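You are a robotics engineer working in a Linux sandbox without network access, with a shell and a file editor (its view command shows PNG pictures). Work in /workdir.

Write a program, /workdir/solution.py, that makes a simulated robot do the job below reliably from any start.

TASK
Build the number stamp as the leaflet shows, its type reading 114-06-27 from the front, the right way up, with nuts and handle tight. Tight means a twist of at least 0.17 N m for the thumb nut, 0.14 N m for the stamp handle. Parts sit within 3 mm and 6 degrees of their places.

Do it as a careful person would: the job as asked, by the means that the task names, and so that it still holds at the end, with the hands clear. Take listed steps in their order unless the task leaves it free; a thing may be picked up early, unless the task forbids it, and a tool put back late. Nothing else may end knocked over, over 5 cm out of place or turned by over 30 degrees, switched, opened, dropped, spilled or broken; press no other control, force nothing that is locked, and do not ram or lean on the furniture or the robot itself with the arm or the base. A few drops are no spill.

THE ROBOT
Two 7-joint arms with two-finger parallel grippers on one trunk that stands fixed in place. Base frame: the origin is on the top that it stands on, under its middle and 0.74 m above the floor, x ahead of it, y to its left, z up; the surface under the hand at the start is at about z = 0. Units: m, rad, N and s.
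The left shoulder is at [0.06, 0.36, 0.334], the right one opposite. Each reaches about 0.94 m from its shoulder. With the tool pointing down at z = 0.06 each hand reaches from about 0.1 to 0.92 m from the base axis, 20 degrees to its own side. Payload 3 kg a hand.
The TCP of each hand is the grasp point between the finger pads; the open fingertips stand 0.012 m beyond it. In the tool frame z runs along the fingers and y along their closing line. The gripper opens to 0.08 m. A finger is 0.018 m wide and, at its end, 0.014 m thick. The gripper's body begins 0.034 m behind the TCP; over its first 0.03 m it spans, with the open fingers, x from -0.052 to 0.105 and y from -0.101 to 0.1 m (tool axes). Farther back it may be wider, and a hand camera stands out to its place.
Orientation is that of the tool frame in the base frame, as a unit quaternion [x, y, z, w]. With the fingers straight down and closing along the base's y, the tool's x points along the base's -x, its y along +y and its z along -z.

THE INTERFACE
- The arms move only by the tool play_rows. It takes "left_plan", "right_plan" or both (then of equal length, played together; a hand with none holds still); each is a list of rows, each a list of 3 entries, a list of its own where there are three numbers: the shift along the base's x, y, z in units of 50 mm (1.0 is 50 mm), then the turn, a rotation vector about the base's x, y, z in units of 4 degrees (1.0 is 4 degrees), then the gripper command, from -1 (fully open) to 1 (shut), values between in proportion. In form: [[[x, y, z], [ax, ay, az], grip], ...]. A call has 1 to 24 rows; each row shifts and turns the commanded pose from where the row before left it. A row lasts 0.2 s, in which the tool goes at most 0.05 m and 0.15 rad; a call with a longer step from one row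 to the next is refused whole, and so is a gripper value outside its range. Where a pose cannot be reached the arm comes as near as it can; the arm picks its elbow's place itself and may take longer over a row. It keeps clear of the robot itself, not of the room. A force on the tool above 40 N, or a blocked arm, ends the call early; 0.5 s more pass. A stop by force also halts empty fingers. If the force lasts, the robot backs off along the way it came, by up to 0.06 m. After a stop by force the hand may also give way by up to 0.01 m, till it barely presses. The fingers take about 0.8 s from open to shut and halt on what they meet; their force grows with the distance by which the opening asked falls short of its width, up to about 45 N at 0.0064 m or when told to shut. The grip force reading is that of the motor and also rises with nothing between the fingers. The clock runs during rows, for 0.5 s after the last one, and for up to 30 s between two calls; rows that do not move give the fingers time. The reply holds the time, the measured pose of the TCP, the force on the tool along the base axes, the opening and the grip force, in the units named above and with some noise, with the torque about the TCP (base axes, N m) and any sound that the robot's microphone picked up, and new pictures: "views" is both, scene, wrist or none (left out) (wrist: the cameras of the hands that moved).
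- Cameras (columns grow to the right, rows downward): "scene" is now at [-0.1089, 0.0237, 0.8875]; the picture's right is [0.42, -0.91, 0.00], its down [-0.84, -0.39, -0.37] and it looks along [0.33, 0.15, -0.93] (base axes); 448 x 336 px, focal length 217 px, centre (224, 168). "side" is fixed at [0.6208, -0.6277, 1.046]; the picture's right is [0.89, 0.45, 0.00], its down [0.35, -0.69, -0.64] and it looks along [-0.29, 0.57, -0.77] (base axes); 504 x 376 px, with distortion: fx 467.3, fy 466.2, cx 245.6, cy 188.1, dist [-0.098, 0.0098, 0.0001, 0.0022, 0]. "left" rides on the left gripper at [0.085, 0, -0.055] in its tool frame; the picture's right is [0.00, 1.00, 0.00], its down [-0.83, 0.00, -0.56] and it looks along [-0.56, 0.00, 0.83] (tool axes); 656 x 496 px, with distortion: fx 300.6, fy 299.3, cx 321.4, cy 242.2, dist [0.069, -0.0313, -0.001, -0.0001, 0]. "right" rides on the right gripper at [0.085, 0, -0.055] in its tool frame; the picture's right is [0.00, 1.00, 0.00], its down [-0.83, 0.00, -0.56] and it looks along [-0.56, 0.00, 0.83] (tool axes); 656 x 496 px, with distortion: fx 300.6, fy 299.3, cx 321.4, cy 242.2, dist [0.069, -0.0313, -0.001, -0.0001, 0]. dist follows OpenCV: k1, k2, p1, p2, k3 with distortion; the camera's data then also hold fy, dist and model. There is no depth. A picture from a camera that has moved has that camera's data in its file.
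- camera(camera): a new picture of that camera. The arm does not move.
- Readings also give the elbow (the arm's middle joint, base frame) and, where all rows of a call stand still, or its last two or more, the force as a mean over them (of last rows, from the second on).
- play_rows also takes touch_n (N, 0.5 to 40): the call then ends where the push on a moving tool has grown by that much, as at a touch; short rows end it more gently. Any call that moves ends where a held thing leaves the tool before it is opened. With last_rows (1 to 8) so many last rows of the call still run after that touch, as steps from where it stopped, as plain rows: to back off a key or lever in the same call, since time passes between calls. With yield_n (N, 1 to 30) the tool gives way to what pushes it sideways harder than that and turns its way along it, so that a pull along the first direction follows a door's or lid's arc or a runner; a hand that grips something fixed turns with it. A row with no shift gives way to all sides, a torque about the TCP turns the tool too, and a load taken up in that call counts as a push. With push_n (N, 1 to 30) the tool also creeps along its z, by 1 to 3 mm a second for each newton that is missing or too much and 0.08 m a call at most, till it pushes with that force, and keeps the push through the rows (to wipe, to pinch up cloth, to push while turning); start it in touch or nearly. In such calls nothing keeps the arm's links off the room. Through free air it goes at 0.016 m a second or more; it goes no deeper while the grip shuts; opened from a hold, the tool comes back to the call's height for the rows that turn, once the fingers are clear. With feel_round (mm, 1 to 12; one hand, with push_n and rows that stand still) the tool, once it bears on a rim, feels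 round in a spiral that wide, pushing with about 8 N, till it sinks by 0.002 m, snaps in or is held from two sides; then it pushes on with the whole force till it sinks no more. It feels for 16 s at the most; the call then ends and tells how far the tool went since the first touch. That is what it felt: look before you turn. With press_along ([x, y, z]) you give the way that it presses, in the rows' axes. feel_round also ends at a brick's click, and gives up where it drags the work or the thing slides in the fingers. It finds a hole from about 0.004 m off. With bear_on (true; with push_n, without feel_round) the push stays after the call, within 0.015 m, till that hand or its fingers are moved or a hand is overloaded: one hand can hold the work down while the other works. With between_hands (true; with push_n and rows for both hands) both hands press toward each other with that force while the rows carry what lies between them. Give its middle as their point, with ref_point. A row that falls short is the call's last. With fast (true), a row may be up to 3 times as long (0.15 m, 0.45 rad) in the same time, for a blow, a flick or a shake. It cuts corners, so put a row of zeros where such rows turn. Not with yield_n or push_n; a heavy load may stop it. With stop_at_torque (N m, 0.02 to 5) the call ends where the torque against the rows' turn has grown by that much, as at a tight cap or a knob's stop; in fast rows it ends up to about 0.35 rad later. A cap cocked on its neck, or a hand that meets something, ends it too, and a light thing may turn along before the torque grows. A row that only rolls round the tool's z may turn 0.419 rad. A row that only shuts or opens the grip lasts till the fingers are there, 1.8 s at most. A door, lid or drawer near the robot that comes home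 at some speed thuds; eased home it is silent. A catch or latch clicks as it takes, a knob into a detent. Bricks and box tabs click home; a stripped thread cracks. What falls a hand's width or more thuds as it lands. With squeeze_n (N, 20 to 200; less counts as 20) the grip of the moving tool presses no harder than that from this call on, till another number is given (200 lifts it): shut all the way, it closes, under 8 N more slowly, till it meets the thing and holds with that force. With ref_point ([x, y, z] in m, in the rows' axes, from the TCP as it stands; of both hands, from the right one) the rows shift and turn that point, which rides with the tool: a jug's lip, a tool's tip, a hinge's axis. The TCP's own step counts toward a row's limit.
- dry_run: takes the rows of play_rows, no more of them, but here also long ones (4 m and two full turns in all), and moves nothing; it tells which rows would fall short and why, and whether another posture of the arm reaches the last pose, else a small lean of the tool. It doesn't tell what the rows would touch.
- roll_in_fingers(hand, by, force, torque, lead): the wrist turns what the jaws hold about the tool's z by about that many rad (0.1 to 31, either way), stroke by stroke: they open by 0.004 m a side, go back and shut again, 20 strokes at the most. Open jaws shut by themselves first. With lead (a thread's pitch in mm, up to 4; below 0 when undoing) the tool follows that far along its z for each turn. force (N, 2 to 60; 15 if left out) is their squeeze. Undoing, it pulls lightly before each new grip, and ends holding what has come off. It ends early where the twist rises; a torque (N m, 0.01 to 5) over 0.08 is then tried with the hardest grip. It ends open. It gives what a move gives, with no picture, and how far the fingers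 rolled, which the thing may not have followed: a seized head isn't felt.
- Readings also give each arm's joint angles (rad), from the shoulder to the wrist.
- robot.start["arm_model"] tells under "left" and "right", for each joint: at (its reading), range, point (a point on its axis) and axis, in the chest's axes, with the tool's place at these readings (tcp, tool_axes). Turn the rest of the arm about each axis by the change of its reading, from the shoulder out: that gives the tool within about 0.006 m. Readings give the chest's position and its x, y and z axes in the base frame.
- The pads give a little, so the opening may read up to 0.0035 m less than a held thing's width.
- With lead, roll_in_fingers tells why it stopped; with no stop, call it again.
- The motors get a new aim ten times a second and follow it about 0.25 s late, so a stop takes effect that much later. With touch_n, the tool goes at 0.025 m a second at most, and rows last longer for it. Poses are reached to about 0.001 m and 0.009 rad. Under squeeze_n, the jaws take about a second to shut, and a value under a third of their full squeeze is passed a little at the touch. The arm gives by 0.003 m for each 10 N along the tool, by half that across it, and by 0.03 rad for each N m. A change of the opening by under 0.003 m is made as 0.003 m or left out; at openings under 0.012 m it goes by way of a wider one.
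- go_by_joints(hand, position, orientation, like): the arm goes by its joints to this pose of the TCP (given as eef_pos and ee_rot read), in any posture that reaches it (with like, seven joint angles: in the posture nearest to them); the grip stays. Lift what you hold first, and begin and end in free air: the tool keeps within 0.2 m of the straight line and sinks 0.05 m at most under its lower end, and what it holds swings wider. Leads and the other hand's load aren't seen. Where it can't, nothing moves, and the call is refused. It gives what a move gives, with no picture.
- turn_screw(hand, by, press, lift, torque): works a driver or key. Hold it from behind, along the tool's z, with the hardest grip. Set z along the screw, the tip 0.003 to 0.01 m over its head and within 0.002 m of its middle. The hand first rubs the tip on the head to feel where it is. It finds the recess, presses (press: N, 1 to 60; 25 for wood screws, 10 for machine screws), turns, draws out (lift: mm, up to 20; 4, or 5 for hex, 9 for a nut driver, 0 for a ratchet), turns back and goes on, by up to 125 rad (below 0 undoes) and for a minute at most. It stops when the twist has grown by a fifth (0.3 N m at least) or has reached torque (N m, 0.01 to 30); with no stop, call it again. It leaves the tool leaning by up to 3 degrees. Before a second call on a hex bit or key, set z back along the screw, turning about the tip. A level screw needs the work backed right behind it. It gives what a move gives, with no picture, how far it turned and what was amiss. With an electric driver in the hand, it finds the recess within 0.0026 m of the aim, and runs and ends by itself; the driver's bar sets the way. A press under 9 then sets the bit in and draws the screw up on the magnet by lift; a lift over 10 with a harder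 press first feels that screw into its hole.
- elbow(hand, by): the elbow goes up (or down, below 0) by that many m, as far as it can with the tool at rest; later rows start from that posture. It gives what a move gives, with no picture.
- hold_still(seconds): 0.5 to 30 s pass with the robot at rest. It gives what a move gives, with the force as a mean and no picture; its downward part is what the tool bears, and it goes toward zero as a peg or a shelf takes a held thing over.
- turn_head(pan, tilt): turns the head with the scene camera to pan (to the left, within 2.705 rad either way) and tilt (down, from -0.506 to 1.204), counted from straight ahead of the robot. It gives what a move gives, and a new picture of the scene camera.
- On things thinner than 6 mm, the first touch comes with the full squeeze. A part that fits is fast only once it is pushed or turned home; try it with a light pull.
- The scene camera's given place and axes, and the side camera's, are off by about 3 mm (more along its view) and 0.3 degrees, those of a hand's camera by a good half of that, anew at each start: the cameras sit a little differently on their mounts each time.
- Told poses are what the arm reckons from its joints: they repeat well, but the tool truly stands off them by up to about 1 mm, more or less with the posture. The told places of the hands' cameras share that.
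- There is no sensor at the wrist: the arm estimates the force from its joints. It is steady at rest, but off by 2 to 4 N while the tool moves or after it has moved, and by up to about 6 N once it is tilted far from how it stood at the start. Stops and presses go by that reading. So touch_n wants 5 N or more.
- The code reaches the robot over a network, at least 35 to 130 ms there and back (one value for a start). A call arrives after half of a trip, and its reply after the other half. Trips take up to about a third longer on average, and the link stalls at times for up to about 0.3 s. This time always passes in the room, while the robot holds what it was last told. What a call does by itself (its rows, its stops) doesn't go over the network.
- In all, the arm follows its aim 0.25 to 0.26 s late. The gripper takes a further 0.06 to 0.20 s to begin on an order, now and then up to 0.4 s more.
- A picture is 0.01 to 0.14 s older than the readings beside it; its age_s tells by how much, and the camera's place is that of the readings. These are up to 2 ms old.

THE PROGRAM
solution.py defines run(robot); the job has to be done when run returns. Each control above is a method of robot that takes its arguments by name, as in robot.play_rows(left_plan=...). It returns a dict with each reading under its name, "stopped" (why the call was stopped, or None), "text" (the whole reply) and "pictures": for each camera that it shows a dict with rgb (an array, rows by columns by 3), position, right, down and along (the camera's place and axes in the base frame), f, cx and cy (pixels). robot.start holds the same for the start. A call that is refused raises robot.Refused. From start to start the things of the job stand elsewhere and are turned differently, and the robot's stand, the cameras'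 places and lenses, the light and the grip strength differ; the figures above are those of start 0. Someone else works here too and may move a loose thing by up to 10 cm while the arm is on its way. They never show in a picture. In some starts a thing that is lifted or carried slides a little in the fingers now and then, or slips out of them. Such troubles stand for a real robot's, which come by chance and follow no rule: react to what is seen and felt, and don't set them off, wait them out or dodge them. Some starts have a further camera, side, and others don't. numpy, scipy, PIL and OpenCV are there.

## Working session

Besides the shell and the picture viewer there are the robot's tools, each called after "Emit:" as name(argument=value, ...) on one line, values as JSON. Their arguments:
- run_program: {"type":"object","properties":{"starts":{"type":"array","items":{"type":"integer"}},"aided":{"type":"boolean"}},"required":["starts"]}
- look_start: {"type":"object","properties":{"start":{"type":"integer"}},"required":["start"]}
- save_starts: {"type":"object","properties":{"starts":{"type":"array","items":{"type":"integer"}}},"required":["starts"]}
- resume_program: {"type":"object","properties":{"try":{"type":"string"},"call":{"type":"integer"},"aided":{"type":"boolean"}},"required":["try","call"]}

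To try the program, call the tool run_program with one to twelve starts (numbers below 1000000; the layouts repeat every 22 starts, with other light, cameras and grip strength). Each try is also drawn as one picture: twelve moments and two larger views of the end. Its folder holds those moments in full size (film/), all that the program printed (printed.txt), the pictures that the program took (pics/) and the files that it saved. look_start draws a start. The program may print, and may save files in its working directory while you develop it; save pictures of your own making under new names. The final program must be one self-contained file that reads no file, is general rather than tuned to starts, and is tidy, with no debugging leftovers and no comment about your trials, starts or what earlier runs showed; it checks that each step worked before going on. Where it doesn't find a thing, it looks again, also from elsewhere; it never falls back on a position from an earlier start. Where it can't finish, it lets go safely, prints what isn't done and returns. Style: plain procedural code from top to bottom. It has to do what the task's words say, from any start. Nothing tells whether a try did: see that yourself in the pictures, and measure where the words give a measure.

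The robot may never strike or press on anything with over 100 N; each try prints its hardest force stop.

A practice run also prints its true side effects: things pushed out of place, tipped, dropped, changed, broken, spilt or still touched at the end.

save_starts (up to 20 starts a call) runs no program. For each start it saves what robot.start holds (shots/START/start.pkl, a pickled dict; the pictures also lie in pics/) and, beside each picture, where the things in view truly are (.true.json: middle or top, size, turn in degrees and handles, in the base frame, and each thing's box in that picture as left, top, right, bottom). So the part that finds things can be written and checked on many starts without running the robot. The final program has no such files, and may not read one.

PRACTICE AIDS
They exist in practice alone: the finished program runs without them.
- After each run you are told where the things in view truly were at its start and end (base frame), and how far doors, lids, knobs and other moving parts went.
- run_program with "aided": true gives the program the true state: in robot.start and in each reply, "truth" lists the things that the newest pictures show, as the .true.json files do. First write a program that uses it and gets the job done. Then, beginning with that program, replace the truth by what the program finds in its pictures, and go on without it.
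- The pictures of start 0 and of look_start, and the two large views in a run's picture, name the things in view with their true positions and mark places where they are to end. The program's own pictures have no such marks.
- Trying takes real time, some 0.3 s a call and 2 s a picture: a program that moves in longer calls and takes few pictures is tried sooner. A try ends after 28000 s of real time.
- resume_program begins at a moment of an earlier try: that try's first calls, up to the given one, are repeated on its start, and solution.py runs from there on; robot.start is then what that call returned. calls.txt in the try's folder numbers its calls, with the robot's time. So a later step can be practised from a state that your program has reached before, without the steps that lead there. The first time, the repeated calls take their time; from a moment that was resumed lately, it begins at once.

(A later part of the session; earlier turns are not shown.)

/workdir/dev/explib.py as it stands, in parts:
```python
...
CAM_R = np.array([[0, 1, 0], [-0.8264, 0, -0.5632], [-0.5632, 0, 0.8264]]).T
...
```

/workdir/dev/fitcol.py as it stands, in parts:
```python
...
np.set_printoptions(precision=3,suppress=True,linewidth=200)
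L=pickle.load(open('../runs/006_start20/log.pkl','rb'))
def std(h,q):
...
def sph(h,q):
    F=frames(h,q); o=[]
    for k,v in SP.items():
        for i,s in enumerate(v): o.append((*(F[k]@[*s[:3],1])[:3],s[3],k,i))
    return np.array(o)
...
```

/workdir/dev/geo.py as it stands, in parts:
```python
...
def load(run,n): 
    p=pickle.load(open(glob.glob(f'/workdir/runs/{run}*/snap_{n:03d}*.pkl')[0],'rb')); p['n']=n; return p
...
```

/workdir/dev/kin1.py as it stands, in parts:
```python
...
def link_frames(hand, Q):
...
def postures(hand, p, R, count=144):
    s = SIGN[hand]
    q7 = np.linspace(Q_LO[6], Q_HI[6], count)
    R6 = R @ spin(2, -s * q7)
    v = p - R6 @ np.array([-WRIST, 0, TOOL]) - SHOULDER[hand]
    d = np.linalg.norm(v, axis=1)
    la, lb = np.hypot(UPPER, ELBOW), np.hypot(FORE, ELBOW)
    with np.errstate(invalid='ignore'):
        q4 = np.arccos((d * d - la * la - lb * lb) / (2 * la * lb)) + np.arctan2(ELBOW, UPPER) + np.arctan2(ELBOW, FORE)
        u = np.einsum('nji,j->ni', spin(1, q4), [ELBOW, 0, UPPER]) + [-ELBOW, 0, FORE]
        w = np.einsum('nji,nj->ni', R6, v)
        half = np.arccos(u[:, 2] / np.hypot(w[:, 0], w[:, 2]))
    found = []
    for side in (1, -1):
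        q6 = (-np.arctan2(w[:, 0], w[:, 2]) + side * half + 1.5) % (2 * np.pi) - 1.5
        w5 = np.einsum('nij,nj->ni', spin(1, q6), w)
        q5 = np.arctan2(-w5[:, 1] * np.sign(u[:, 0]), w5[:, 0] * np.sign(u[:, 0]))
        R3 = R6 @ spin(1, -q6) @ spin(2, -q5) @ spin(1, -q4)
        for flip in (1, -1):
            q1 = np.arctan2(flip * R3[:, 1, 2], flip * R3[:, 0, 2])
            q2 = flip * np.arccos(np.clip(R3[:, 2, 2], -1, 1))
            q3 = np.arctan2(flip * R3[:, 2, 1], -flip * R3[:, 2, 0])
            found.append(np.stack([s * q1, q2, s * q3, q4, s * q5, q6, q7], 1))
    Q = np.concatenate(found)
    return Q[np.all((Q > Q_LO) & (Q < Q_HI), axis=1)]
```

View /tmp/m.png

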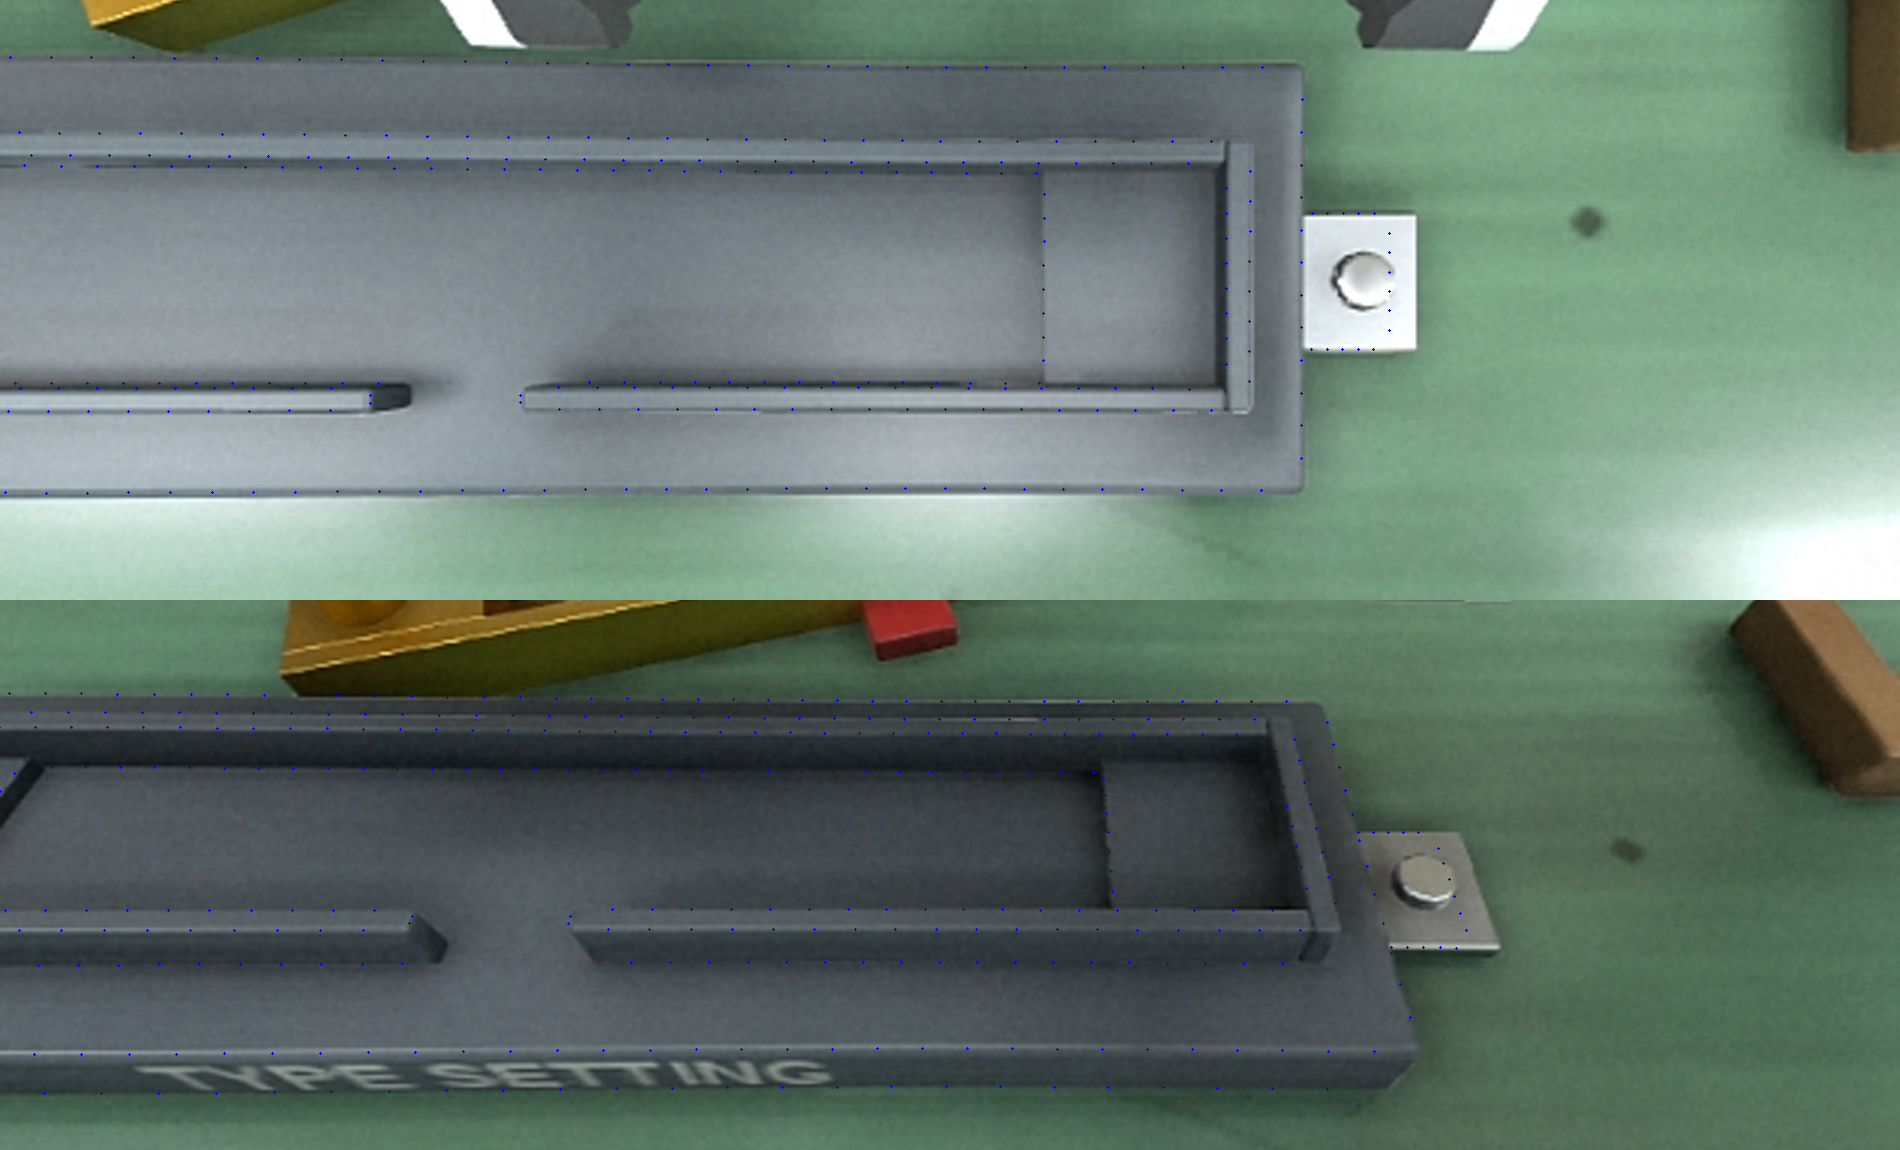

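```bash
cd /workdir/dev; python3 fitcol.py | cut -c1-130 | head -75; cat e3.py | head -60
```

```text
l r arm; short b other 0.067 [6. 1.] [2. 1.] self 0.201 [5. 2.] [2. 4.] [-1.6  -0.73  2.85  1.82  0.33  0.64  1.05] 0.0013
l er arm; short  other 0.072 [6. 0.] [2. 1.] self 0.205 [5. 2.] [2. 4.] [-1.42 -0.8   2.56  1.76  1.2   0.98  0.44] 0.0006
l r arm; short b other 0.068 [6. 1.] [2. 1.] self 0.201 [5. 2.] [2. 4.] [-1.58 -0.73  2.82  1.82  0.35  0.64  1.83] 0.0005
l er arm; short  other 0.070 [6. 0.] [2. 1.] self 0.204 [5. 2.] [2. 4.] [-1.6  -0.74  2.8   1.77  1.04  0.86  1.31] 0.0009
l r arm; short b other 0.086 [6. 0.] [2. 1.] self 0.201 [5. 2.] [2. 4.] [-1.21 -0.94  2.3   1.81  1.03  0.87  2.01] 0.0004
l er arm; short  other 0.075 [ 8. 10.] [0. 0.] self 0.205 [5. 2.] [2. 4.] [-1.29 -0.88  2.38  1.76  1.33  1.09  1.97] 0.0007
l r arm; short b other 0.060 [8. 7.] [0. 0.] self 0.201 [5. 2.] [2. 4.] [-1.6  -0.73  2.83  1.82  0.35  0.65  0.23] 0.0005
l er arm; short  other 0.065 [8. 7.] [1. 4.] self 0.204 [5. 2.] [2. 4.] [-1.4  -0.81  2.54  1.77  1.22  0.98 -0.37] 0.0009
l r arm; short b other 0.072 [6. 0.] [2. 1.] self 0.201 [5. 2.] [2. 4.] [-1.57 -0.74  2.79  1.82  0.38  0.65 -0.57] 0.0009
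l er arm; short  other 0.069 [8. 9.] [0. 0.] self 0.205 [5. 2.] [2. 4.] [-1.4  -0.81  2.55  1.77  1.22  0.98 -1.14] 0.0012
l ot's body; sho other 0.021 [6. 1.] [2. 1.] self 0.178 [5. 2.] [2. 4.] [-1.02 -0.71  2.44  2.09  0.8   0.63  0.86] 0.0004
l er arm; short  other 0.070 [8. 9.] [0. 0.] self 0.170 [5. 3.] [2. 4.] [-1.06 -0.64  2.44  2.17  1.61  0.66  0.11] 0.0006
l t's body; shor other 0.039 [6. 1.] [2. 1.] self 0.174 [5. 2.] [2. 4.] [-1.01 -0.69  2.42  2.14  0.83  0.62  1.61] 0.0008
l er arm; short  other 0.084 [6. 0.] [2. 1.] self 0.170 [5. 3.] [2. 4.] [-1.09 -0.62  2.47  2.17  1.61  0.64  0.9 ] 0.0013
l t's body; shor other 0.107 [6. 1.] [2. 1.] self 0.160 [5. 2.] [2. 4.] [-0.89 -0.71  2.25  2.28  1.06  0.62  2.07] 0.0006
l er arm; short  other 0.082 [ 8. 10.] [0. 0.] self 0.171 [5. 3.] [2. 4.] [-1.09 -0.63  2.47  2.17  1.61  0.63  1.67] 0.0010
l ot's body; sho other 0.030 [6. 1.] [2. 1.] self 0.176 [5. 2.] [2. 4.] [-1.04 -0.68  2.45  2.12  0.78  0.61  0.05] 0.0007
l er arm; short  other 0.063 [8. 7.] [1. 4.] self 0.171 [5. 3.] [2. 4.] [-1.06 -0.64  2.43  2.17  1.62  0.66 -0.7 ] 0.0003
l er arm; short  other 0.011 [6. 1.] [2. 1.] self 0.181 [5. 2.] [2. 4.] [-1.05 -0.7   2.48  2.07  0.74  0.62 -0.66] 0.0007
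l er arm; short  other 0.070 [8. 8.] [1. 4.] self 0.170 [5. 3.] [2. 4.] [-1.07 -0.63  2.45  2.17  1.61  0.65 -1.46] 0.0009
l r arm; short b other 0.066 [7. 1.] [2. 1.] self 0.181 [5. 2.] [2. 4.] [-1.56 -0.51  2.84  2.07  0.42  0.47  0.52] 0.0013
l er arm; short  other 0.066 [6. 0.] [2. 1.] self 0.202 [5. 2.] [2. 4.] [-1.32 -0.69  2.44  1.8   1.13  1.06  0.52] 0.0003
l r arm; short b other 0.080 [6. 0.] [2. 1.] self 0.196 [5. 2.] [2. 4.] [-1.66 -0.56  2.85  1.88  0.29  0.72  1.76] 0.0004
l er arm; short  other 0.067 [6. 0.] [2. 1.] self 0.202 [5. 2.] [2. 4.] [-1.31 -0.7   2.43  1.8   1.14  1.06  1.32] 0.0006
l r arm; short b other 0.080 [6. 0.] [2. 1.] self 0.198 [5. 2.] [2. 4.] [-1.13 -0.83  2.18  1.85  0.96  0.95  2.01] 0.0007
l er arm; short  other 0.051 [8. 0.] [2. 1.] self 0.202 [5. 2.] [2. 4.] [-1.26 -0.73  2.36  1.8   1.18  1.09  2.07] 0.0005
l r arm; short b other 0.081 [6. 0.] [2. 1.] self 0.197 [5. 2.] [2. 4.] [-1.6  -0.58  2.78  1.87  0.28  0.74  0.22] 0.0009
l er arm; short  other 0.058 [8. 6.] [2. 1.] self 0.202 [5. 2.] [2. 4.] [-1.35 -0.68  2.47  1.8   1.11  1.04 -0.28] 0.0004
l r arm; short b other 0.081 [7. 1.] [2. 1.] self 0.197 [5. 2.] [2. 4.] [-1.61 -0.58  2.79  1.87  0.28  0.74 -0.55] 0.0002
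l er arm; short  other 0.049 [8. 6.] [2. 1.] self 0.202 [5. 2.] [2. 4.] [-1.35 -0.68  2.48  1.8   1.12  1.04 -1.04] 0.0004
l er arm; short  other 0.017 [6. 2.] [2. 1.] self 0.173 [5. 2.] [2. 4.] [-1.05 -0.5   2.44  2.15  0.52  0.67  1.03] 0.0007
l er arm; short  other 0.056 [8. 6.] [2. 1.] self 0.162 [5. 3.] [2. 4.] [-1.05 -0.43  2.42  2.24  1.37  0.59  0.27] 0.0013
l er arm; short  other 0.016 [6. 2.] [2. 1.] self 0.174 [5. 2.] [2. 4.] [-1.05 -0.5   2.43  2.14  0.52  0.68  1.83] 0.0001
l er arm; short  other 0.088 [6. 0.] [2. 1.] self 0.162 [5. 3.] [2. 4.] [-1.07 -0.42  2.44  2.24  1.36  0.58  1.07] 0.0002
l t's body; shor other 0.105 [6. 2.] [2. 1.] self 0.157 [5. 2.] [2. 4.] [-0.63 -0.71  1.93  2.31  1.04  0.82  2.07] 0.0003
l er arm; short  other 0.082 [8. 0.] [2. 1.] self 0.162 [5. 3.] [2. 4.] [-0.78 -0.59  2.1   2.24  1.51  0.77  1.81] 0.0007
l er arm; short  other 0.016 [6. 2.] [2. 1.] self 0.174 [5. 2.] [2. 4.] [-1.   -0.52  2.39  2.14  0.56  0.68  0.21] 0.0013
l er arm; short  other 0.036 [8. 6.] [2. 1.] self 0.163 [5. 3.] [2. 4.] [-1.08 -0.42  2.45  2.24  1.34  0.58 -0.52] 0.0006
l er arm; short  other 0.023 [6. 2.] [2. 1.] self 0.172 [5. 2.] [2. 4.] [-0.98 -0.51  2.36  2.16  0.58  0.68 -0.59] 0.0006
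l er arm; short  other 0.065 [8. 8.] [2. 1.] self 0.162 [5. 3.] [2. 4.] [-1.07 -0.42  2.43  2.24  1.36  0.59 -1.3 ] 0.0008
l t's body; shor other 0.181 [6. 1.] [2. 1.] self 0.083 [5. 5.] [1. 0.] [-0.64 -0.5   2.18  2.63  1.13  0.45  0.52] 0.0005
l t's body; shor other 0.181 [6. 1.] [2. 1.] self 0.084 [5. 5.] [1. 0.] [-0.73 -0.42  2.29  2.66  1.03  0.36 -0.2 ] 0.0010
l t's body; shor other 0.174 [8. 8.] [0. 0.] self 0.095 [5. 5.] [1. 0.] [-0.9  -0.36  2.42  2.67  0.89  0.3  -0.89] 0.0004
l t's body; shor other 0.091 [8. 7.] [0. 0.] self 0.140 [5. 2.] [2. 4.] [-1.09 -0.43  2.63  2.45  0.6   0.36  1.01] 0.0006
l t's body; shor other 0.089 [6. 1.] [2. 1.] self 0.144 [5. 2.] [2. 4.] [-0.99 -0.48  2.53  2.42  0.72  0.42  0.11] 0.0004
l t's body; shor other 0.082 [8. 8.] [0. 0.] self 0.143 [5. 2.] [2. 4.] [-1.   -0.47  2.53  2.43  0.72  0.41 -0.65] 0.0012
l ot's body; sho other 0.138 [8. 6.] [2. 1.] self 0.096 [5. 2.] [2. 4.] [ 0.71 -0.21  0.81  2.8   0.31  0.51  1.23] 0.0004
l ot's body; sho other 0.176 [8. 8.] [2. 1.] self 0.091 [5. 2.] [2. 4.] [ 1.16 -0.2   0.54  2.83  0.22  0.48  0.7 ] 0.0003
l ot's body; sho other 0.149 [8. 8.] [2. 1.] self 0.095 [5. 2.] [2. 4.] [ 1.05 -0.17  0.44  2.81  0.15  0.49 -0.22] 0.0006
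l ot's body; sho other 0.134 [8. 6.] [2. 1.] self 0.103 [5. 2.] [2. 4.] [-0.39  0.28  1.93  2.75 -0.51  0.55  2.  ] 0.0008
l ot's body; sho other 0.117 [7. 1.] [2. 1.] self 0.120 [5. 2.] [2. 4.] [-0.12  0.28  1.57  2.62 -0.54  0.58  1.11] 0.0008
l ot's body; sho other 0.132 [8. 8.] [2. 1.] self 0.112 [5. 2.] [2. 4.] [-0.19  0.44  1.68  2.68 -0.78  0.66  0.59] 0.0004
r ot's body; sho other 0.320 [5. 1.] [2. 1.] self 0.062 [5. 2.] [2. 4.] [ 0.83  0.1   0.27  3.04  1.58 -0.03 -1.18] 0.0003
r t the shoulder other 0.280 [5. 4.] [2. 1.] self 0.028 [6. 0.] [2. 1.] [-0.28 -1.48  1.81  3.04  1.57  1.64 -0.87] 0.0003
r t the shoulder other 0.281 [5. 4.] [2. 1.] self 0.028 [6. 0.] [2. 1.] [-0.27 -1.54  1.8   3.03  1.57  1.72 -0.88] 0.0008
r  the shoulder) other 0.281 [5. 4.] [2. 1.] self 0.029 [6. 0.] [2. 1.] [-0.51 -0.67  1.83  3.03  1.69  0.65 -1.83] 0.0007
r t the shoulder other 0.279 [5. 4.] [2. 1.] self 0.028 [6. 0.] [2. 1.] [-0.28 -1.46  1.81  3.03  1.57  1.63 -1.67] 0.0008
r  the shoulder) other 0.280 [5. 4.] [2. 1.] self 0.028 [6. 0.] [2. 1.] [-0.27 -1.53  1.8   3.03  1.57  1.7  -1.68] 0.0005
r  the shoulder) other 0.307 [5. 5.] [2. 1.] self 0.037 [6. 0.] [2. 1.] [-0.86 -0.25  2.03  3.03  1.58  0.22 -2.67] 0.0002
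r t the shoulder other 0.279 [5. 4.] [2. 1.] self 0.028 [6. 0.] [2. 1.] [-0.29 -1.46  1.81  3.03  1.57  1.63 -2.44] 0.0004
r t the shoulder other 0.280 [5. 4.] [2. 1.] self 0.028 [6. 0.] [2. 1.] [-0.27 -1.53  1.8   3.03  1.57  1.7  -2.44] 0.0005
r  the shoulder) other 0.277 [5. 4.] [2. 1.] self 0.029 [6. 0.] [2. 1.] [-0.47 -0.78  1.82  3.03  1.72  0.76 -0.22] 0.0002
r t the shoulder other 0.279 [5. 4.] [2. 1.] self 0.028 [6. 0.] [2. 1.] [-0.28 -1.47  1.81  3.03  1.57  1.64 -0.07] 0.0006
r t the shoulder other 0.281 [5. 4.] [2. 1.] self 0.027 [6. 0.] [2. 1.] [-0.26 -1.54  1.81  3.04  1.57  1.71 -0.07] 0.0004
r  the shoulder) other 0.278 [5. 4.] [2. 1.] self 0.029 [6. 0.] [2. 1.] [-0.49 -0.73  1.83  3.03  1.7   0.71  0.55] 0.0009
r t the shoulder other 0.279 [5. 4.] [2. 1.] self 0.028 [6. 0.] [2. 1.] [-0.28 -1.47  1.81  3.03  1.57  1.63  0.7 ] 0.0006
r  the shoulder) other 0.281 [5. 4.] [2. 1.] self 0.028 [6. 0.] [2. 1.] [-0.27 -1.54  1.8   3.03  1.57  1.71  0.7 ] 0.0002
r  the shoulder) other 0.269 [4. 3.] [2. 1.] self 0.028 [6. 0.] [2. 1.] [-0.59 -1.2   1.81  3.03  1.57  1.22  0.06] 0.0004
r  the shoulder) other 0.251 [4. 3.] [2. 1.] self 0.028 [6. 0.] [2. 1.] [-0.72 -1.15  1.82  3.03  1.57  1.14 -0.05] 0.0006
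r  the shoulder) other 0.244 [4. 3.] [2. 1.] self 0.028 [6. 0.] [2. 1.] [-0.75 -1.19  1.82  3.03  1.57  1.18 -0.09] 0.0007
r  the shoulder) other 0.241 [4. 3.] [2. 1.] self 0.028 [6. 0.] [2. 1.] [-0.77 -1.21  1.81  3.04  1.57  1.19 -0.12] 0.0003
r  the shoulder) other 0.239 [4. 3.] [2. 1.] self 0.028 [6. 0.] [2. 1.] [-0.79 -1.2   1.82  3.03  1.58  1.19 -0.16] 0.0007
r  the shoulder) other 0.238 [4. 3.] [2. 1.] self 0.027 [6. 0.] [2. 1.] [-0.79 -1.21  1.82  3.04  1.58  1.2  -0.17] 0.0009
r  the shoulder) other 0.237 [4. 3.] [2. 1.] self 0.029 [6. 0.] [2. 1.] [-0.8  -1.21  1.82  3.03  1.57  1.19 -0.19] 0.0005
r  the shoulder) other 0.237 [4. 3.] [2. 1.] self 0.029 [6. 0.] [2. 1.] [-0.8  -1.2   1.83  3.03  1.58  1.18 -0.21] 0.0002
import time
def goj(h, p, Rm, like=None):
    kw = {} if like is None else {'like': like}
    try:
        r = S['robot'].go_by_joints(hand=h, position=list(p), orientation=list(Rot.from_matrix(Rm).as_quat()), **kw)
        S['r'] = r
        return True
    except S['robot'].Refused as e:
        print('REFUSED', h, p, e); return False
LOG = []
def probe(h, a, b, Rm):
    sg = 1 if h == 'left' else -1
    move(h, a + [0, 0, 0.0], Rm)
    p, Rn = pose(h)
    if np.linalg.norm(p - a) > 0.004: 
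        print('start not reached', a, p)
    d = np.array(b) - p
    rows = [[list(d / 24 / 0.05), [0, 0, 0], -1]] * 24
    t = S['robot'].dry_run(**{h + '_plan': rows})['text']
    r = play(h, rows)
    LOG.append(dict(h=h, a=a, b=b, R=Rm, dry=t, text=r['text'], ql=r['left_joint angles'], qr=r['right_joint angles'], p=r[h + '_eef_pos']))
    print(h, a.round(3), np.round(b, 3), r[h + '_eef_pos'], t[t.find('('):][:70], [k for k in r if 'short' in k or 'reach' in k])
    move(h, a)
def run(robot):
    init(robot); t0 = time.time()
    move('right', [0.4, -0.5, 0.35])
    move('right', [0.15, -0.72, 0.35], rz(-1.3) @ DOWN)
    move('left', [0.35, 0.0, 0.35])
    move('left', [0.3, -0.15, 0.2])
    B = np.array([0.06, -0.36, 0])
    for z in [0.05, 0.12]:
      for ang in [0.5, 1.0]:
        u = np.array([np.cos(ang), np.sin(ang), 0])
        for yaw in [0, 0.8, 1.57, -0.8, -1.57]:
            for tilt in [0, 0.5]:
                Rm = Rot.from_rotvec(np.cross([0, 0, 1], u) * tilt).as_matrix() @ rz(yaw) @ DOWN
                probe('left', B + 0.28 * u + [0, 0, z + 0.03 * tilt], B + 0.08 * u + [0, 0, z + 0.03 * tilt], Rm)
    for z in [0.05, 0.15]:
      for ang in [-0.1, -0.7]:
        u = np.array([np.cos(ang), np.sin(ang), 0])
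        for yaw in [0, -0.8, -1.57]:
            probe('left', 0.22 * u + [0, 0, z], 0.02 * u + [0, 0, z], rz(yaw) @ DOWN)
    move('left', [0.3, 0.0, 0.3], DOWN); move('left', [0.35, 0.5, 0.3], DOWN); move('left', [0.15, 0.72, 0.35], rz(1.3) @ DOWN)
    move('right', [0.4, -0.5, 0.3], DOWN); move('right', [0.35, -0.2, 0.2], DOWN)
    for z in [0.05]:
      for ang in [0.7, 0.1]:
        u = np.array([np.cos(ang), np.sin(ang), 0])
        for yaw in [0, 0.8, 1.57, -0.8, -1.57]:
            for tilt in [0, 0.3, 0.6]:
                Rm = Rot.from_rotvec(np.cross([0, 0, 1], u) * tilt).as_matrix() @ rz(yaw + ang) @ DOWN
                probe('right', B + 0.3 * u + [0, 0, z + 0.05 * tilt], B + 0.08 * u + [0, 0, z + 0.05 * tilt], Rm)
    pickle.dump(LOG, open('log.pkl', 'wb'))
    print(LOG[3]['text'], time.time() - t0)
```

```bash
cd /workdir/dev; cat > t6.py <<'E'
exec(open('explib.py').read()); exec(open('kin1.py').read())
import fitcol
np.set_printoptions(precision=3,suppress=True,linewidth=200)
for h in ['right','left']:
    q=np.array([0.3,0.4,0.5,1.7,0.6,0.9,-0.4])
    A=fitcol.sph(h,q); F=link_frames(h,q)
    for k in range(1,9):
        p,R=F[min(k-1,6)]
        print(h,k,[tuple(int(round(v*1000)) for v in (*(R[0].T@(a[:3]-p[0])),a[3])) for a in A if a[4]==k])
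import glob
for n in [1,5,12,20,30]:
    pic=pickle.load(open(glob.glob(f'/workdir/runs/007*/snap_{n:03d}*.pkl')[0],'rb'))
    R=np.array([pic['right'],pic['down'],pic['along']]).T
    print(Rot.from_matrix(pic['R'].T@R@CAM_R.T).as_rotvec()*1000, pic['R'].T@(pic['position']-pic['tcp'])*1000, pic['right'], pic['tcp'])
print({k:v for k,v in pic.items() if k not in('rgb','truth')})
s=pickle.load(open('/workdir/shots/3/start.pkl','rb')); print({k:v for k,v in s.items() if k not in('pictures','arm_model','text')})
E
python3 t6.py
```

```text
right 1 [(0, -80, 0, 56), (0, -30, 0, 60), (0, -20, -60, 60), (0, 0, -120, 60), (0, 0, -170, 60)]
right 2 [(0, 30, 0, 56), (0, 80, 0, 56), (0, 20, 60, 60), (0, 0, 120, 60), (0, 0, 170, 60)]
right 3 [(0, 0, -60, 55), (0, 0, -100, 60), (80, 60, 0, 55), (80, 20, 0, 55)]
right 4 [(0, -20, 0, 55), (0, -60, 0, 55), (-80, 0, 95, 60), (-80, 0, 60, 55)]
right 5 [(0, 30, 0, 55), (0, 82, 0, 50), (0, 0, -220, 60), (0, 50, -180, 45), (0, 80, -130, 35), (0, 90, -80, 35)]
right 6 [(0, -9, 0, 50), (-85, 0, -35, 47), (-85, 0, 5, 47)]
right 7 [(0, 0, -137, 47), (0, -64, -122, 30)]
right 8 [(0, 78, -95, 27), (0, 78, -58, 27), (0, 30, -95, 27), (0, 30, -58, 27), (0, -30, -95, 27), (0, -30, -58, 27), (0, -78, -95, 27), (0, -78, -58, 27), (-85, 0, -55, 28), (0, -47, -10, 15), (0, 47, -10, 15)]
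left 1 [(0, -80, 0, 56), (0, -30, 0, 60), (0, -20, -60, 60), (0, 0, -120, 60), (0, 0, -170, 60)]
left 2 [(0, 30, 0, 56), (0, 80, 0, 56), (0, 20, 60, 60), (0, 0, 120, 60), (0, 0, 170, 60)]
left 3 [(0, 0, -60, 55), (0, 0, -100, 60), (80, 60, 0, 55), (80, 20, 0, 55)]
left 4 [(0, -20, 0, 55), (0, -60, 0, 55), (-80, 0, 95, 60), (-80, 0, 60, 55)]
left 5 [(0, 30, 0, 55), (0, 82, 0, 50), (0, 0, -220, 60), (0, 50, -180, 45), (0, 80, -130, 35), (0, 90, -80, 35)]
left 6 [(0, -9, 0, 50), (-85, 0, -35, 47), (-85, 0, 5, 47)]
left 7 [(0, 0, -137, 47), (0, -64, -122, 30)]
left 8 [(0, 78, -95, 27), (0, 78, -58, 27), (0, 30, -95, 27), (0, 30, -58, 27), (0, -30, -95, 27), (0, -30, -58, 27), (0, -78, -95, 27), (0, -78, -58, 27), (-85, 0, -55, 28), (0, -47, -10, 15), (0, 47, -10, 15)]
[-0.061 -0.139  0.084] [ 85.239   1.394 -56.383] [-0.307  0.952 -0.003] [ 0.365 -0.034  0.127]
[-2.341  1.527 -1.059] [ 84.311   1.443 -56.221] [-0.309  0.951 -0.002] [ 0.342 -0.041  0.068]
[-0.284  1.13   1.944] [ 84.52    1.938 -56.562] [-0.002  1.     0.   ] [ 0.451 -0.142  0.045]
[-0.554 -0.498 -0.575] [ 83.536  -1.056 -56.147] [-1.     0.002  0.002] [ 0.137 -0.085  0.058]
[0.549 1.943 0.904] [ 84.438   1.892 -56.431] [-0.171  0.985 -0.   ] [0.297 0.223 0.084]
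{'position': array([0.214, 0.21 , 0.14 ]), 'right': array([-0.171,  0.985, -0.   ]), 'down': array([0.816, 0.141, 0.56 ]), 'along': array([ 0.552,  0.095, -0.829]), 'f': 300.6, 'cx': 321.4, 'cy': 242.2, 'fy': 299.3, 'dist': array([ 0.069, -0.031, -0.001, -0.   ,  0.   ]), 'model': 'radial', 'age_s': 0.109, 'tcp': array([0.297, 0.223, 0.084]), 'R': array([[-0.985, -0.171, -0.002],
       [-0.171,  0.985, -0.   ],
       [ 0.002,  0.   , -1.   ]])}
{'stopped': None, 'clock': 0.0, 'left_eef_pos': [0.5746, 0.3949, 0.2929], 'left_ee_rot': [0.0, 1.0, 0.0, 0.0], 'left_contact_force': [0.0, 0.0, -0.1], 'left_moment': [0.0, 0.0, 0.01], 'left_opening': 0.08, 'left_grasp_force': 0.0, 'left_joint angles': [-0.07, -0.051, 0.002, 2.236, 0.0, 0.956, -0.068], 'left_elbow': [0.126, 0.364, 0.654], 'right_eef_pos': [0.6116, -0.1221, 0.2482], 'right_ee_rot': [0.0, 1.0, 0.0, 0.0], 'right_contact_force': [0.3, 0.0, -0.1], 'right_moment': [0.01, 0.02, 0.02], 'right_opening': 0.08, 'right_grasp_force': 0.2, 'right_joint angles': [0.339, 0.246, 0.072, 1.972, -0.023, 0.925, 0.422], 'right_elbow': [0.206, -0.302, 0.621], 'chest position': [0.0001, 0.0, 0.334], 'chest axes': [[1.0, 0.0, 0.0], [0.0, 1.0, 0.0], [0.0, 0.0, 1.0]], 'head pan, tilt': [-0.037, 1.225]}
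```

```bash
cd /workdir/dev; cat > p1_base.py <<'E'
"""Builds the number stamp: frame into the jig, nine type, cover, two thumb nuts, handle.

Lengths are in mm and angles in rad. A pose is a 4 x 4 matrix; a box is the matrix that maps the
cube from -1 to 1 onto it. A part's x runs along its length and its -y points to its front.
"""
import itertools

import cv2
import numpy as np
from numpy.linalg import inv, norm
from scipy.spatial.transform import Rotation

state = {}


# ---------------------------------------------------------------- geometry

def spin(axis, angles):
    c, s = np.cos(angles), np.sin(angles)
    i, j = (axis + 1) % 3, (axis + 2) % 3
    M = np.zeros(np.shape(angles) + (4, 4)) + np.eye(4)
    M[..., i, i] = M[..., j, j] = c
    M[..., j, i], M[..., i, j] = s, -s
    return M


def place(x=0.0, y=0.0, z=0.0, yaw=0.0):
    T = spin(2, yaw)
    T[:3, 3] = x, y, z
    return T


def nudge(step):
    """The pose made of a shift and a rotation vector."""
    T = place(*step[:3])
    T[:3, :3] = Rotation.from_rotvec(step[3:]).as_matrix()
    return T


def difference(start, goal):
    """The shift and the rotation vector, in base axes, that lead from one pose to another."""
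    turn = Rotation.from_matrix(goal[:3, :3] @ start[:3, :3].T).as_rotvec()
    return goal[:3, 3] - start[:3, 3], turn


def carry(T, points):
    return np.asarray(points, float) @ T[:3, :3].T + T[:3, 3]


def yaw_of(T):
    return np.arctan2(T[1, 0], T[0, 0])


def raised(T, height):
    return place(z=height) @ T


def boxes(*spans):
    """Boxes from spans given as x0, x1, y0, y1, z0, z1."""
    ends = np.array(spans, float).reshape(-1, 3, 2)
    M = np.zeros((len(ends), 4, 4)) + np.eye(4)
    M[:, :3, 3] = ends.mean(2)
    M[:, [0, 1, 2], [0, 1, 2]] = np.abs(np.diff(ends)[..., 0]) / 2
    return M


def corners(solids):
    cube = np.array(list(itertools.product((-1, 1), (-1, 1), (-1, 1), (1,))), float)
    return (cube @ np.swapaxes(solids, -1, -2))[..., :3]


def lowest(solids):
    return (solids[..., 2, 3] - np.abs(solids[..., 2, :3]).sum(-1)).min(-1)


def point_gap(points, solids):
    """Each point's distance from the nearest box."""
    gap = np.full(points.shape[:-1], np.inf)
    for solid in solids:
        half = norm(solid[:3, :3], axis=0)
        outside = np.maximum(np.abs((points - solid[:3, 3]) @ (solid[:3, :3] / half)) - half, 0)
        gap = np.minimum(gap, norm(outside, axis=-1))
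    return gap


def box_gap(moving, solids, enough=30.0):
    """For each set of moving boxes, its least separation from the fixed boxes, up to enough."""
    flat = moving.reshape(-1, 4, 4)
    gap = np.full(len(flat), enough)
    reach = norm(flat[:, :3, :3], axis=(1, 2))
    for solid in solids:
        near = point_gap(flat[:, :3, 3], [solid]) < reach + enough
        A = np.swapaxes(flat[near, :3, :3], 1, 2)
        B = np.broadcast_to(solid[:3, :3].T, A.shape)
        axes = np.concatenate([A, B, np.cross(A[:, :, None], B[:, None] + 1e-6).reshape(-1, 9, 3)], 1)
        axes = axes / (norm(axes, axis=2, keepdims=True) + 1e-12)
        apart = np.abs(axes @ (flat[near, :3, 3] - solid[:3, 3])[..., None])[..., 0]
        apart -= np.abs(axes @ np.swapaxes(np.concatenate([A, B], 1), 1, 2)).sum(2)
        gap[near] = np.minimum(gap[near], apart.max(1))
    return gap.reshape(moving.shape[:-2]).min(-1)


# ---------------------------------------------------------------- the arms

OTHER = {"left": "right", "right": "left"}
MIRROR = {"left": -1.0, "right": 1.0}
JOINT_MIN = np.array([-2.862, -1.728, -2.862, 0.105, -2.862, -0.576, -3.648])
JOINT_MAX = np.array([2.862, 1.728, 2.862, 3.037, 2.862, 3.124, 2.077])
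PARKED = np.array([-1.1, -0.6, 0.0, 2.35, 0.0, 1.39, -0.3])
UPPER_ARM, ELBOW, FOREARM, WRIST, TOOL = 316.0, 82.5, 384.0, 88.0, 207.0
DOWN = spin(1, np.pi)
BALLS = np.array([  # link, x, y, z, radius
    (0, 0, -75, 0, 56), (0, 0, -25, -40, 60), (0, 0, 0, -110, 60), (0, 0, 0, -170, 60),
    (1, 0, 30, 0, 56), (1, 0, 80, 0, 56), (1, 0, 20, 60, 60), (1, 0, 0, 120, 60), (1, 0, 0, 170, 60),
    (2, 0, 0, -80, 60), (2, 80, 45, 0, 62), (3, 0, -45, 0, 62), (3, -80, 0, 80, 60),
    (4, 0, 0, -220, 60), (4, 0, 50, -180, 45), (4, 0, 80, -130, 35), (4, 0, 90, -80, 35),
    (4, 0, 30, 0, 55), (4, 0, 82, 0, 50), (5, 0, -9, 0, 50), (5, -85, 0, -35, 47), (5, -85, 0, 5, 47),
    (6, 0, 0, -137, 47), (6, 0, 0, -75, 45), (6, 0, 65, -105, 36), (6, 0, -65, -105, 36),
    (6, 0, 75, -60, 30), (6, 0, -75, -60, 30), (6, 82, 0, -60, 30), (6, 0, 38, -10, 22), (6, 0, -38, -10, 22)])
LINK, RADIUS = BALLS[:, 0], BALLS[:, 4]
MAST = np.array([(0, 0, 40, 62), (0, 0, 100, 56)] + [(-0.13 * z, 0, 130 + z, 36) for z in range(20, 760, 50)])


def shoulder(hand):
    return np.array([60.0, -360.0 * MIRROR[hand], 334.0])


def link_poses(hand, Q):
    """The poses of the seven links for each row of joint angles; the last one is the tool's."""
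    Q = np.atleast_2d(Q)
    steps = [shoulder(hand), (0, 0, 0), (0, 0, UPPER_ARM), (ELBOW, 0, 0), (-ELBOW, 0, FOREARM), (0, 0, 0),
             (-WRIST, 0, TOOL)]
    T, chain = np.eye(4), []
    for k, step in enumerate(steps):
        T = T @ place(*step) @ (spin(1, Q[:, k]) if k % 2 else spin(2, MIRROR[hand] * Q[:, k]))
        chain.append(T)
    return np.stack(chain, 1)


def postures(hand, T):
    """All joint angles that put the tool at a pose, sampled over the last joint's range."""
    s = MIRROR[hand]
    q7 = np.linspace(JOINT_MIN[6], JOINT_MAX[6], 160)
    wrist = T @ spin(2, -s * q7) @ place(WRIST, 0, -TOOL)
    reach = np.einsum("nji,nj->ni", wrist[:, :3, :3], wrist[:, :3, 3] - shoulder(hand))
    upper, fore = np.hypot(UPPER_ARM, ELBOW), np.hypot(FOREARM, ELBOW)
    with np.errstate(invalid="ignore"):
        q4 = np.arccos(((reach ** 2).sum(1) - upper ** 2 - fore ** 2) / (2 * upper * fore))
        q4 += np.arctan2(ELBOW, UPPER_ARM) + np.arctan2(ELBOW, FOREARM)
        seen = spin(1, -q4)[:, :3, :3] @ [ELBOW, 0, UPPER_ARM] + [-ELBOW, 0, FOREARM]
        spread = np.arccos(seen[:, 2] / np.hypot(reach[:, 0], reach[:, 2]))
    found = []
    for bend, flip in itertools.product((1, -1), (1, -1)):
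        q6 = (bend * spread - np.arctan2(reach[:, 0], reach[:, 2]) + 1.5) % (2 * np.pi) - 1.5
        w = np.einsum("nij,nj->ni", spin(1, q6)[:, :3, :3], reach) * np.sign(seen[:, :1])
        q5 = np.arctan2(-w[:, 1], w[:, 0])
        R = wrist @ spin(1, -q6) @ spin(2, -q5) @ spin(1, -q4)
        q1 = np.arctan2(flip * R[:, 1, 2], flip * R[:, 0, 2])
        q2 = flip * np.arccos(np.clip(R[:, 2, 2], -1, 1))
        q3 = np.arctan2(flip * R[:, 2, 1], -flip * R[:, 2, 0])
        found.append(np.stack([s * q1, q2, s * q3, q4, s * q5, q6, q7], 1))
    Q = np.concatenate(found)
    return Q[np.all((Q > JOINT_MIN + 0.02) & (Q < JOINT_MAX - 0.02), axis=1)]


def ball_centres(links):
    own = links[:, LINK]
    return np.einsum("nkij,kj->nki", own[..., :3, :3], BALLS[:, 1:4]) + own[..., :3, 3]


def foot_balls(hand):
    x, y, _ = shoulder(hand)
    return np.array([(x, y, 50, 80), (x - 90, y, 50, 75)])


def arm_balls(hand, q):
    return np.vstack([np.c_[ball_centres(link_poses(hand, q))[0], RADIUS], foot_balls(hand)])


def ball_gap(centres, radii, others):
    gaps = norm(centres[:, :, None] - others[..., None, :, :3], axis=3) - radii[:, None] - others[..., None, :, 3]
    return gaps.min((1, 2))


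def arm_room(hand, Q, solids, other_q=PARKED):
    """By how much each posture exceeds the distances to keep from the robot, the bench and the boxes."""
    centres = ball_centres(link_poses(hand, Q))
    outer, inner, arm = LINK >= 4, LINK <= 1, (LINK >= 2) & (BALLS[:, 3] < -100) | (LINK >= 2) & (LINK <= 5)
    own = np.concatenate([centres[:, inner], np.broadcast_to(RADIUS[inner, None], (len(centres), inner.sum(), 1))], 2)
    return np.min([
        ball_gap(centres[:, ~inner], RADIUS[~inner], arm_balls(OTHER[hand], other_q)) - 62,
        ball_gap(centres[:, ~inner], RADIUS[~inner], MAST) - 35,
        ball_gap(centres[:, outer], RADIUS[outer], own) - 28,
        ball_gap(centres[:, outer], RADIUS[outer], foot_balls(hand)) - 15,
        (np.minimum(point_gap(centres[:, arm], solids), centres[:, arm, 2]) - RADIUS[arm]).min(1) - 15], axis=0)


def finger_boxes(opening):
    return boxes(*[(-width, width, s * opening / 2, s * (opening / 2 + thickness), z0, z1)
                   for s in (1, -1) for width, thickness, z0, z1 in ((9, 14, -2, 12), (10.5, 27, -34, -2))])


BODY = boxes((-32, 32, -102, 102, -130, -34), (-52, 106, -30, 30, -90, -34))
E
cat > t7.py <<'E'
exec(open('p1_base.py').read())
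import pickle,time
np.set_printoptions(precision=2,suppress=True,linewidth=200)
for h in OTHER: print(link_poses(h,PARKED)[0,6])
L=pickle.load(open('../runs/006_start20/log.pkl','rb'))
for l in L[:70]:
    h=l['h']; q=np.array(l['q'+h[0]]); oq=np.array(l['q'+OTHER[h][0]])
    why=l['dry'][l['dry'].find('(')+7:][:42]
    c=ball_centres(link_poses(h,q)); inner=LINK<=1
    if 'body' in why: print(h[0],np.array(l['p'])*1000,'mast',ball_gap(c[:,~inner],RADIUS[~inner],MAST),'other',ball_gap(c[:,~inner],RADIUS[~inner],arm_balls(OTHER[h],oq)), 'room',arm_room(h,q,[],oq))
T=place(300,-100,50,0.3)@DOWN
t=time.time(); Q=postures('right',T); print(len(Q),time.time()-t, np.abs(link_poses('right',Q)[:,6]-T).max())
t=time.time(); r=arm_room('right',Q,boxes((480,680,-200,200,0,260))); print(time.time()-t, r.max())
E
python3 t7.py
```

```text
[[ -0.7   -0.72   0.   228.08]
 [ -0.72   0.7    0.   690.24]
 [ -0.     0.    -1.   447.26]
 [  0.     0.     0.     1.  ]]
[[  -0.7     0.72    0.    228.08]
 [   0.72    0.7    -0.   -690.24]
 [  -0.     -0.     -1.    447.26]
 [   0.      0.      0.      1.  ]]
l [ 165.8 -194.4   49.8] mast [-56.71] other [21.5] room [-91.71]
l [ 175.6 -179.7   50.2] mast [-51.37] other [37.51] room [-86.37]
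l [ 210.8 -124.4   51.6] mast [-51.9] other [106.55] room [-86.9]
l [ 170.3 -187.6   50.3] mast [-47.96] other [29.56] room [-82.96]
l [ 211.3 -126.1  121.6] mast [-35.99] other [104.72] room [-70.99]
l [158.8 -16.8  50.6] mast [-11.94] other [180.96] room [-46.94]
l [148.3 -14.5  50.1] mast [-0.16] other [180.92] room [-35.16]
l [155.2 -16.   50.3] mast [-3.91] other [181.39] room [-38.91]
l [ 121.7 -103.3   49.8] mast [-13.16] other [91.33] room [-48.16]
l [ 126.3 -107.    50. ] mast [-26.69] other [88.62] room [-61.69]
l [ 125.5 -106.3   50.7] mast [-24.53] other [89.79] room [-59.53]
l [102.8 -10.4 150.1] mast [-33.32] other [136.73] room [-68.32]
l [ 30.5  -4.1 150.3] mast [-33.71] other [186.02] room [-68.71]
l [100.1 -10.4 150.4] mast [-28.67] other [180.15] room [-63.67]
l [ 32.1 -25.1 150.1] mast [-25.99] other [133.] room [-60.99]
l [ 78.9 -65.2 149.9] mast [-33.13] other [115.93] room [-68.13]
l [ 45.9 -39.4 150.8] mast [-32.38] other [157.58] room [-67.38]
r [ 226.1 -221.4   49.6] mast [142.42] other [319.85] room [21.7]
161 0.0008635520935058594 3.126388037344441e-13
0.010495424270629883 72.8926993519859
```

```bash
cd /workdir/dev; cat > t8.py <<'E'
exec(open('p1_base.py').read())
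import pickle,glob
def prj(pic,P):
    R=np.array([pic['right'],pic['down'],pic['along']]).T; X=(np.array(P)/1000-pic['position'])@R
    x=X[...,0]/X[...,2]; y=X[...,1]/X[...,2]; k1,k2=pic.get('dist',np.zeros(5))[:2]; r=x*x+y*y; g=1+k1*r+k2*r*r
    return np.stack([pic['f']*x*g+pic['cx'],pic.get('fy',pic['f'])*y*g+pic['cy']],-1), pic['f']/X[...,2]/1000
ims=[]
for n in range(24):
    s=pickle.load(open(f'../shots/{n}/start.pkl','rb'))
    if 'side' in s['pictures']:
        pic=s['pictures']['side']; im=cv2.resize(pic['rgb'],None,fx=1.25,fy=1.25)
        uv,sc=prj(pic,MAST[:,:3])
        for u,k,r in zip(uv,sc,MAST[:,3]): cv2.circle(im,tuple((u*1.25).astype(int)),int(abs(k)*r*1.25),(255,0,0),1)
        print(n,pic['position'],s['pictures']['scene']['position']); ims.append(im)
cv2.imwrite('/tmp/m.png',np.vstack([np.hstack(ims[:3]),np.hstack(ims[3:6])])[...,::-1])
E
python3 t8.py
```

```text
0 [ 0.6208 -0.6277  1.046 ] [-0.1089  0.0237  0.8875]
1 [-0.4371  1.9503  1.2846] [-0.1022  0.0248  0.8929]
2 [-0.1991 -0.3344  0.8979] [-0.096   0.009   0.8946]
3 [-0.2571 -0.4676  0.9965] [-0.106  -0.0019  0.8858]
4 [ 0.2502 -0.7623  0.8807] [-0.1062 -0.0118  0.8865]
5 [ 0.7784 -0.8051  0.7333] [-0.1051 -0.0273  0.8916]
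6 [-0.2118  1.0229  1.0329] [-0.1079  0.0217  0.8875]
7 [ 0.4754 -1.2355  0.9391] [-0.1032 -0.0204  0.8908]
8 [ 0.5583 -1.0374  0.8524] [-0.1051 -0.0035  0.8865]
9 [0.0281 0.722  0.7458] [-0.1018  0.0059  0.8892]
10 [0.2004 0.7059 0.7411] [-0.1022  0.0061  0.8888]
11 [ 0.289  -0.8068  0.6227] [-0.1015 -0.0092  0.8898]
12 [ 0.5226 -0.7045  0.7349] [-0.1002  0.0051  0.8905]
13 [0.0833 0.5515 0.5905] [-0.0992 -0.0206  0.8941]
14 [-0.3049 -0.3716  0.7341] [-0.0965  0.0054  0.8937]
15 [-0.0681  0.2896  0.8977] [-0.096  -0.0123  0.8903]
16 [0.3715 0.91   0.9581] [-0.1096 -0.0133  0.8844]
17 [ 0.6737 -1.2307  1.1754] [-0.1008  0.0065  0.89  ]
18 [ 0.3816 -0.7396  0.6626] [-0.0956  0.0013  0.8943]
19 [ 0.411  -0.7631  0.8196] [-0.0952 -0.009   0.8954]
20 [0.6389 0.7128 0.7377] [-0.1016  0.0017  0.8891]
21 [ 0.4696 -0.729   0.693 ] [-0.0953  0.001   0.8946]
22 [-0.0951 -0.3524  0.8301] [-0.1093  0.0251  0.8876]
23 [ 0.4044 -0.5373  0.7224] [-0.11    0.0232  0.8866]
```

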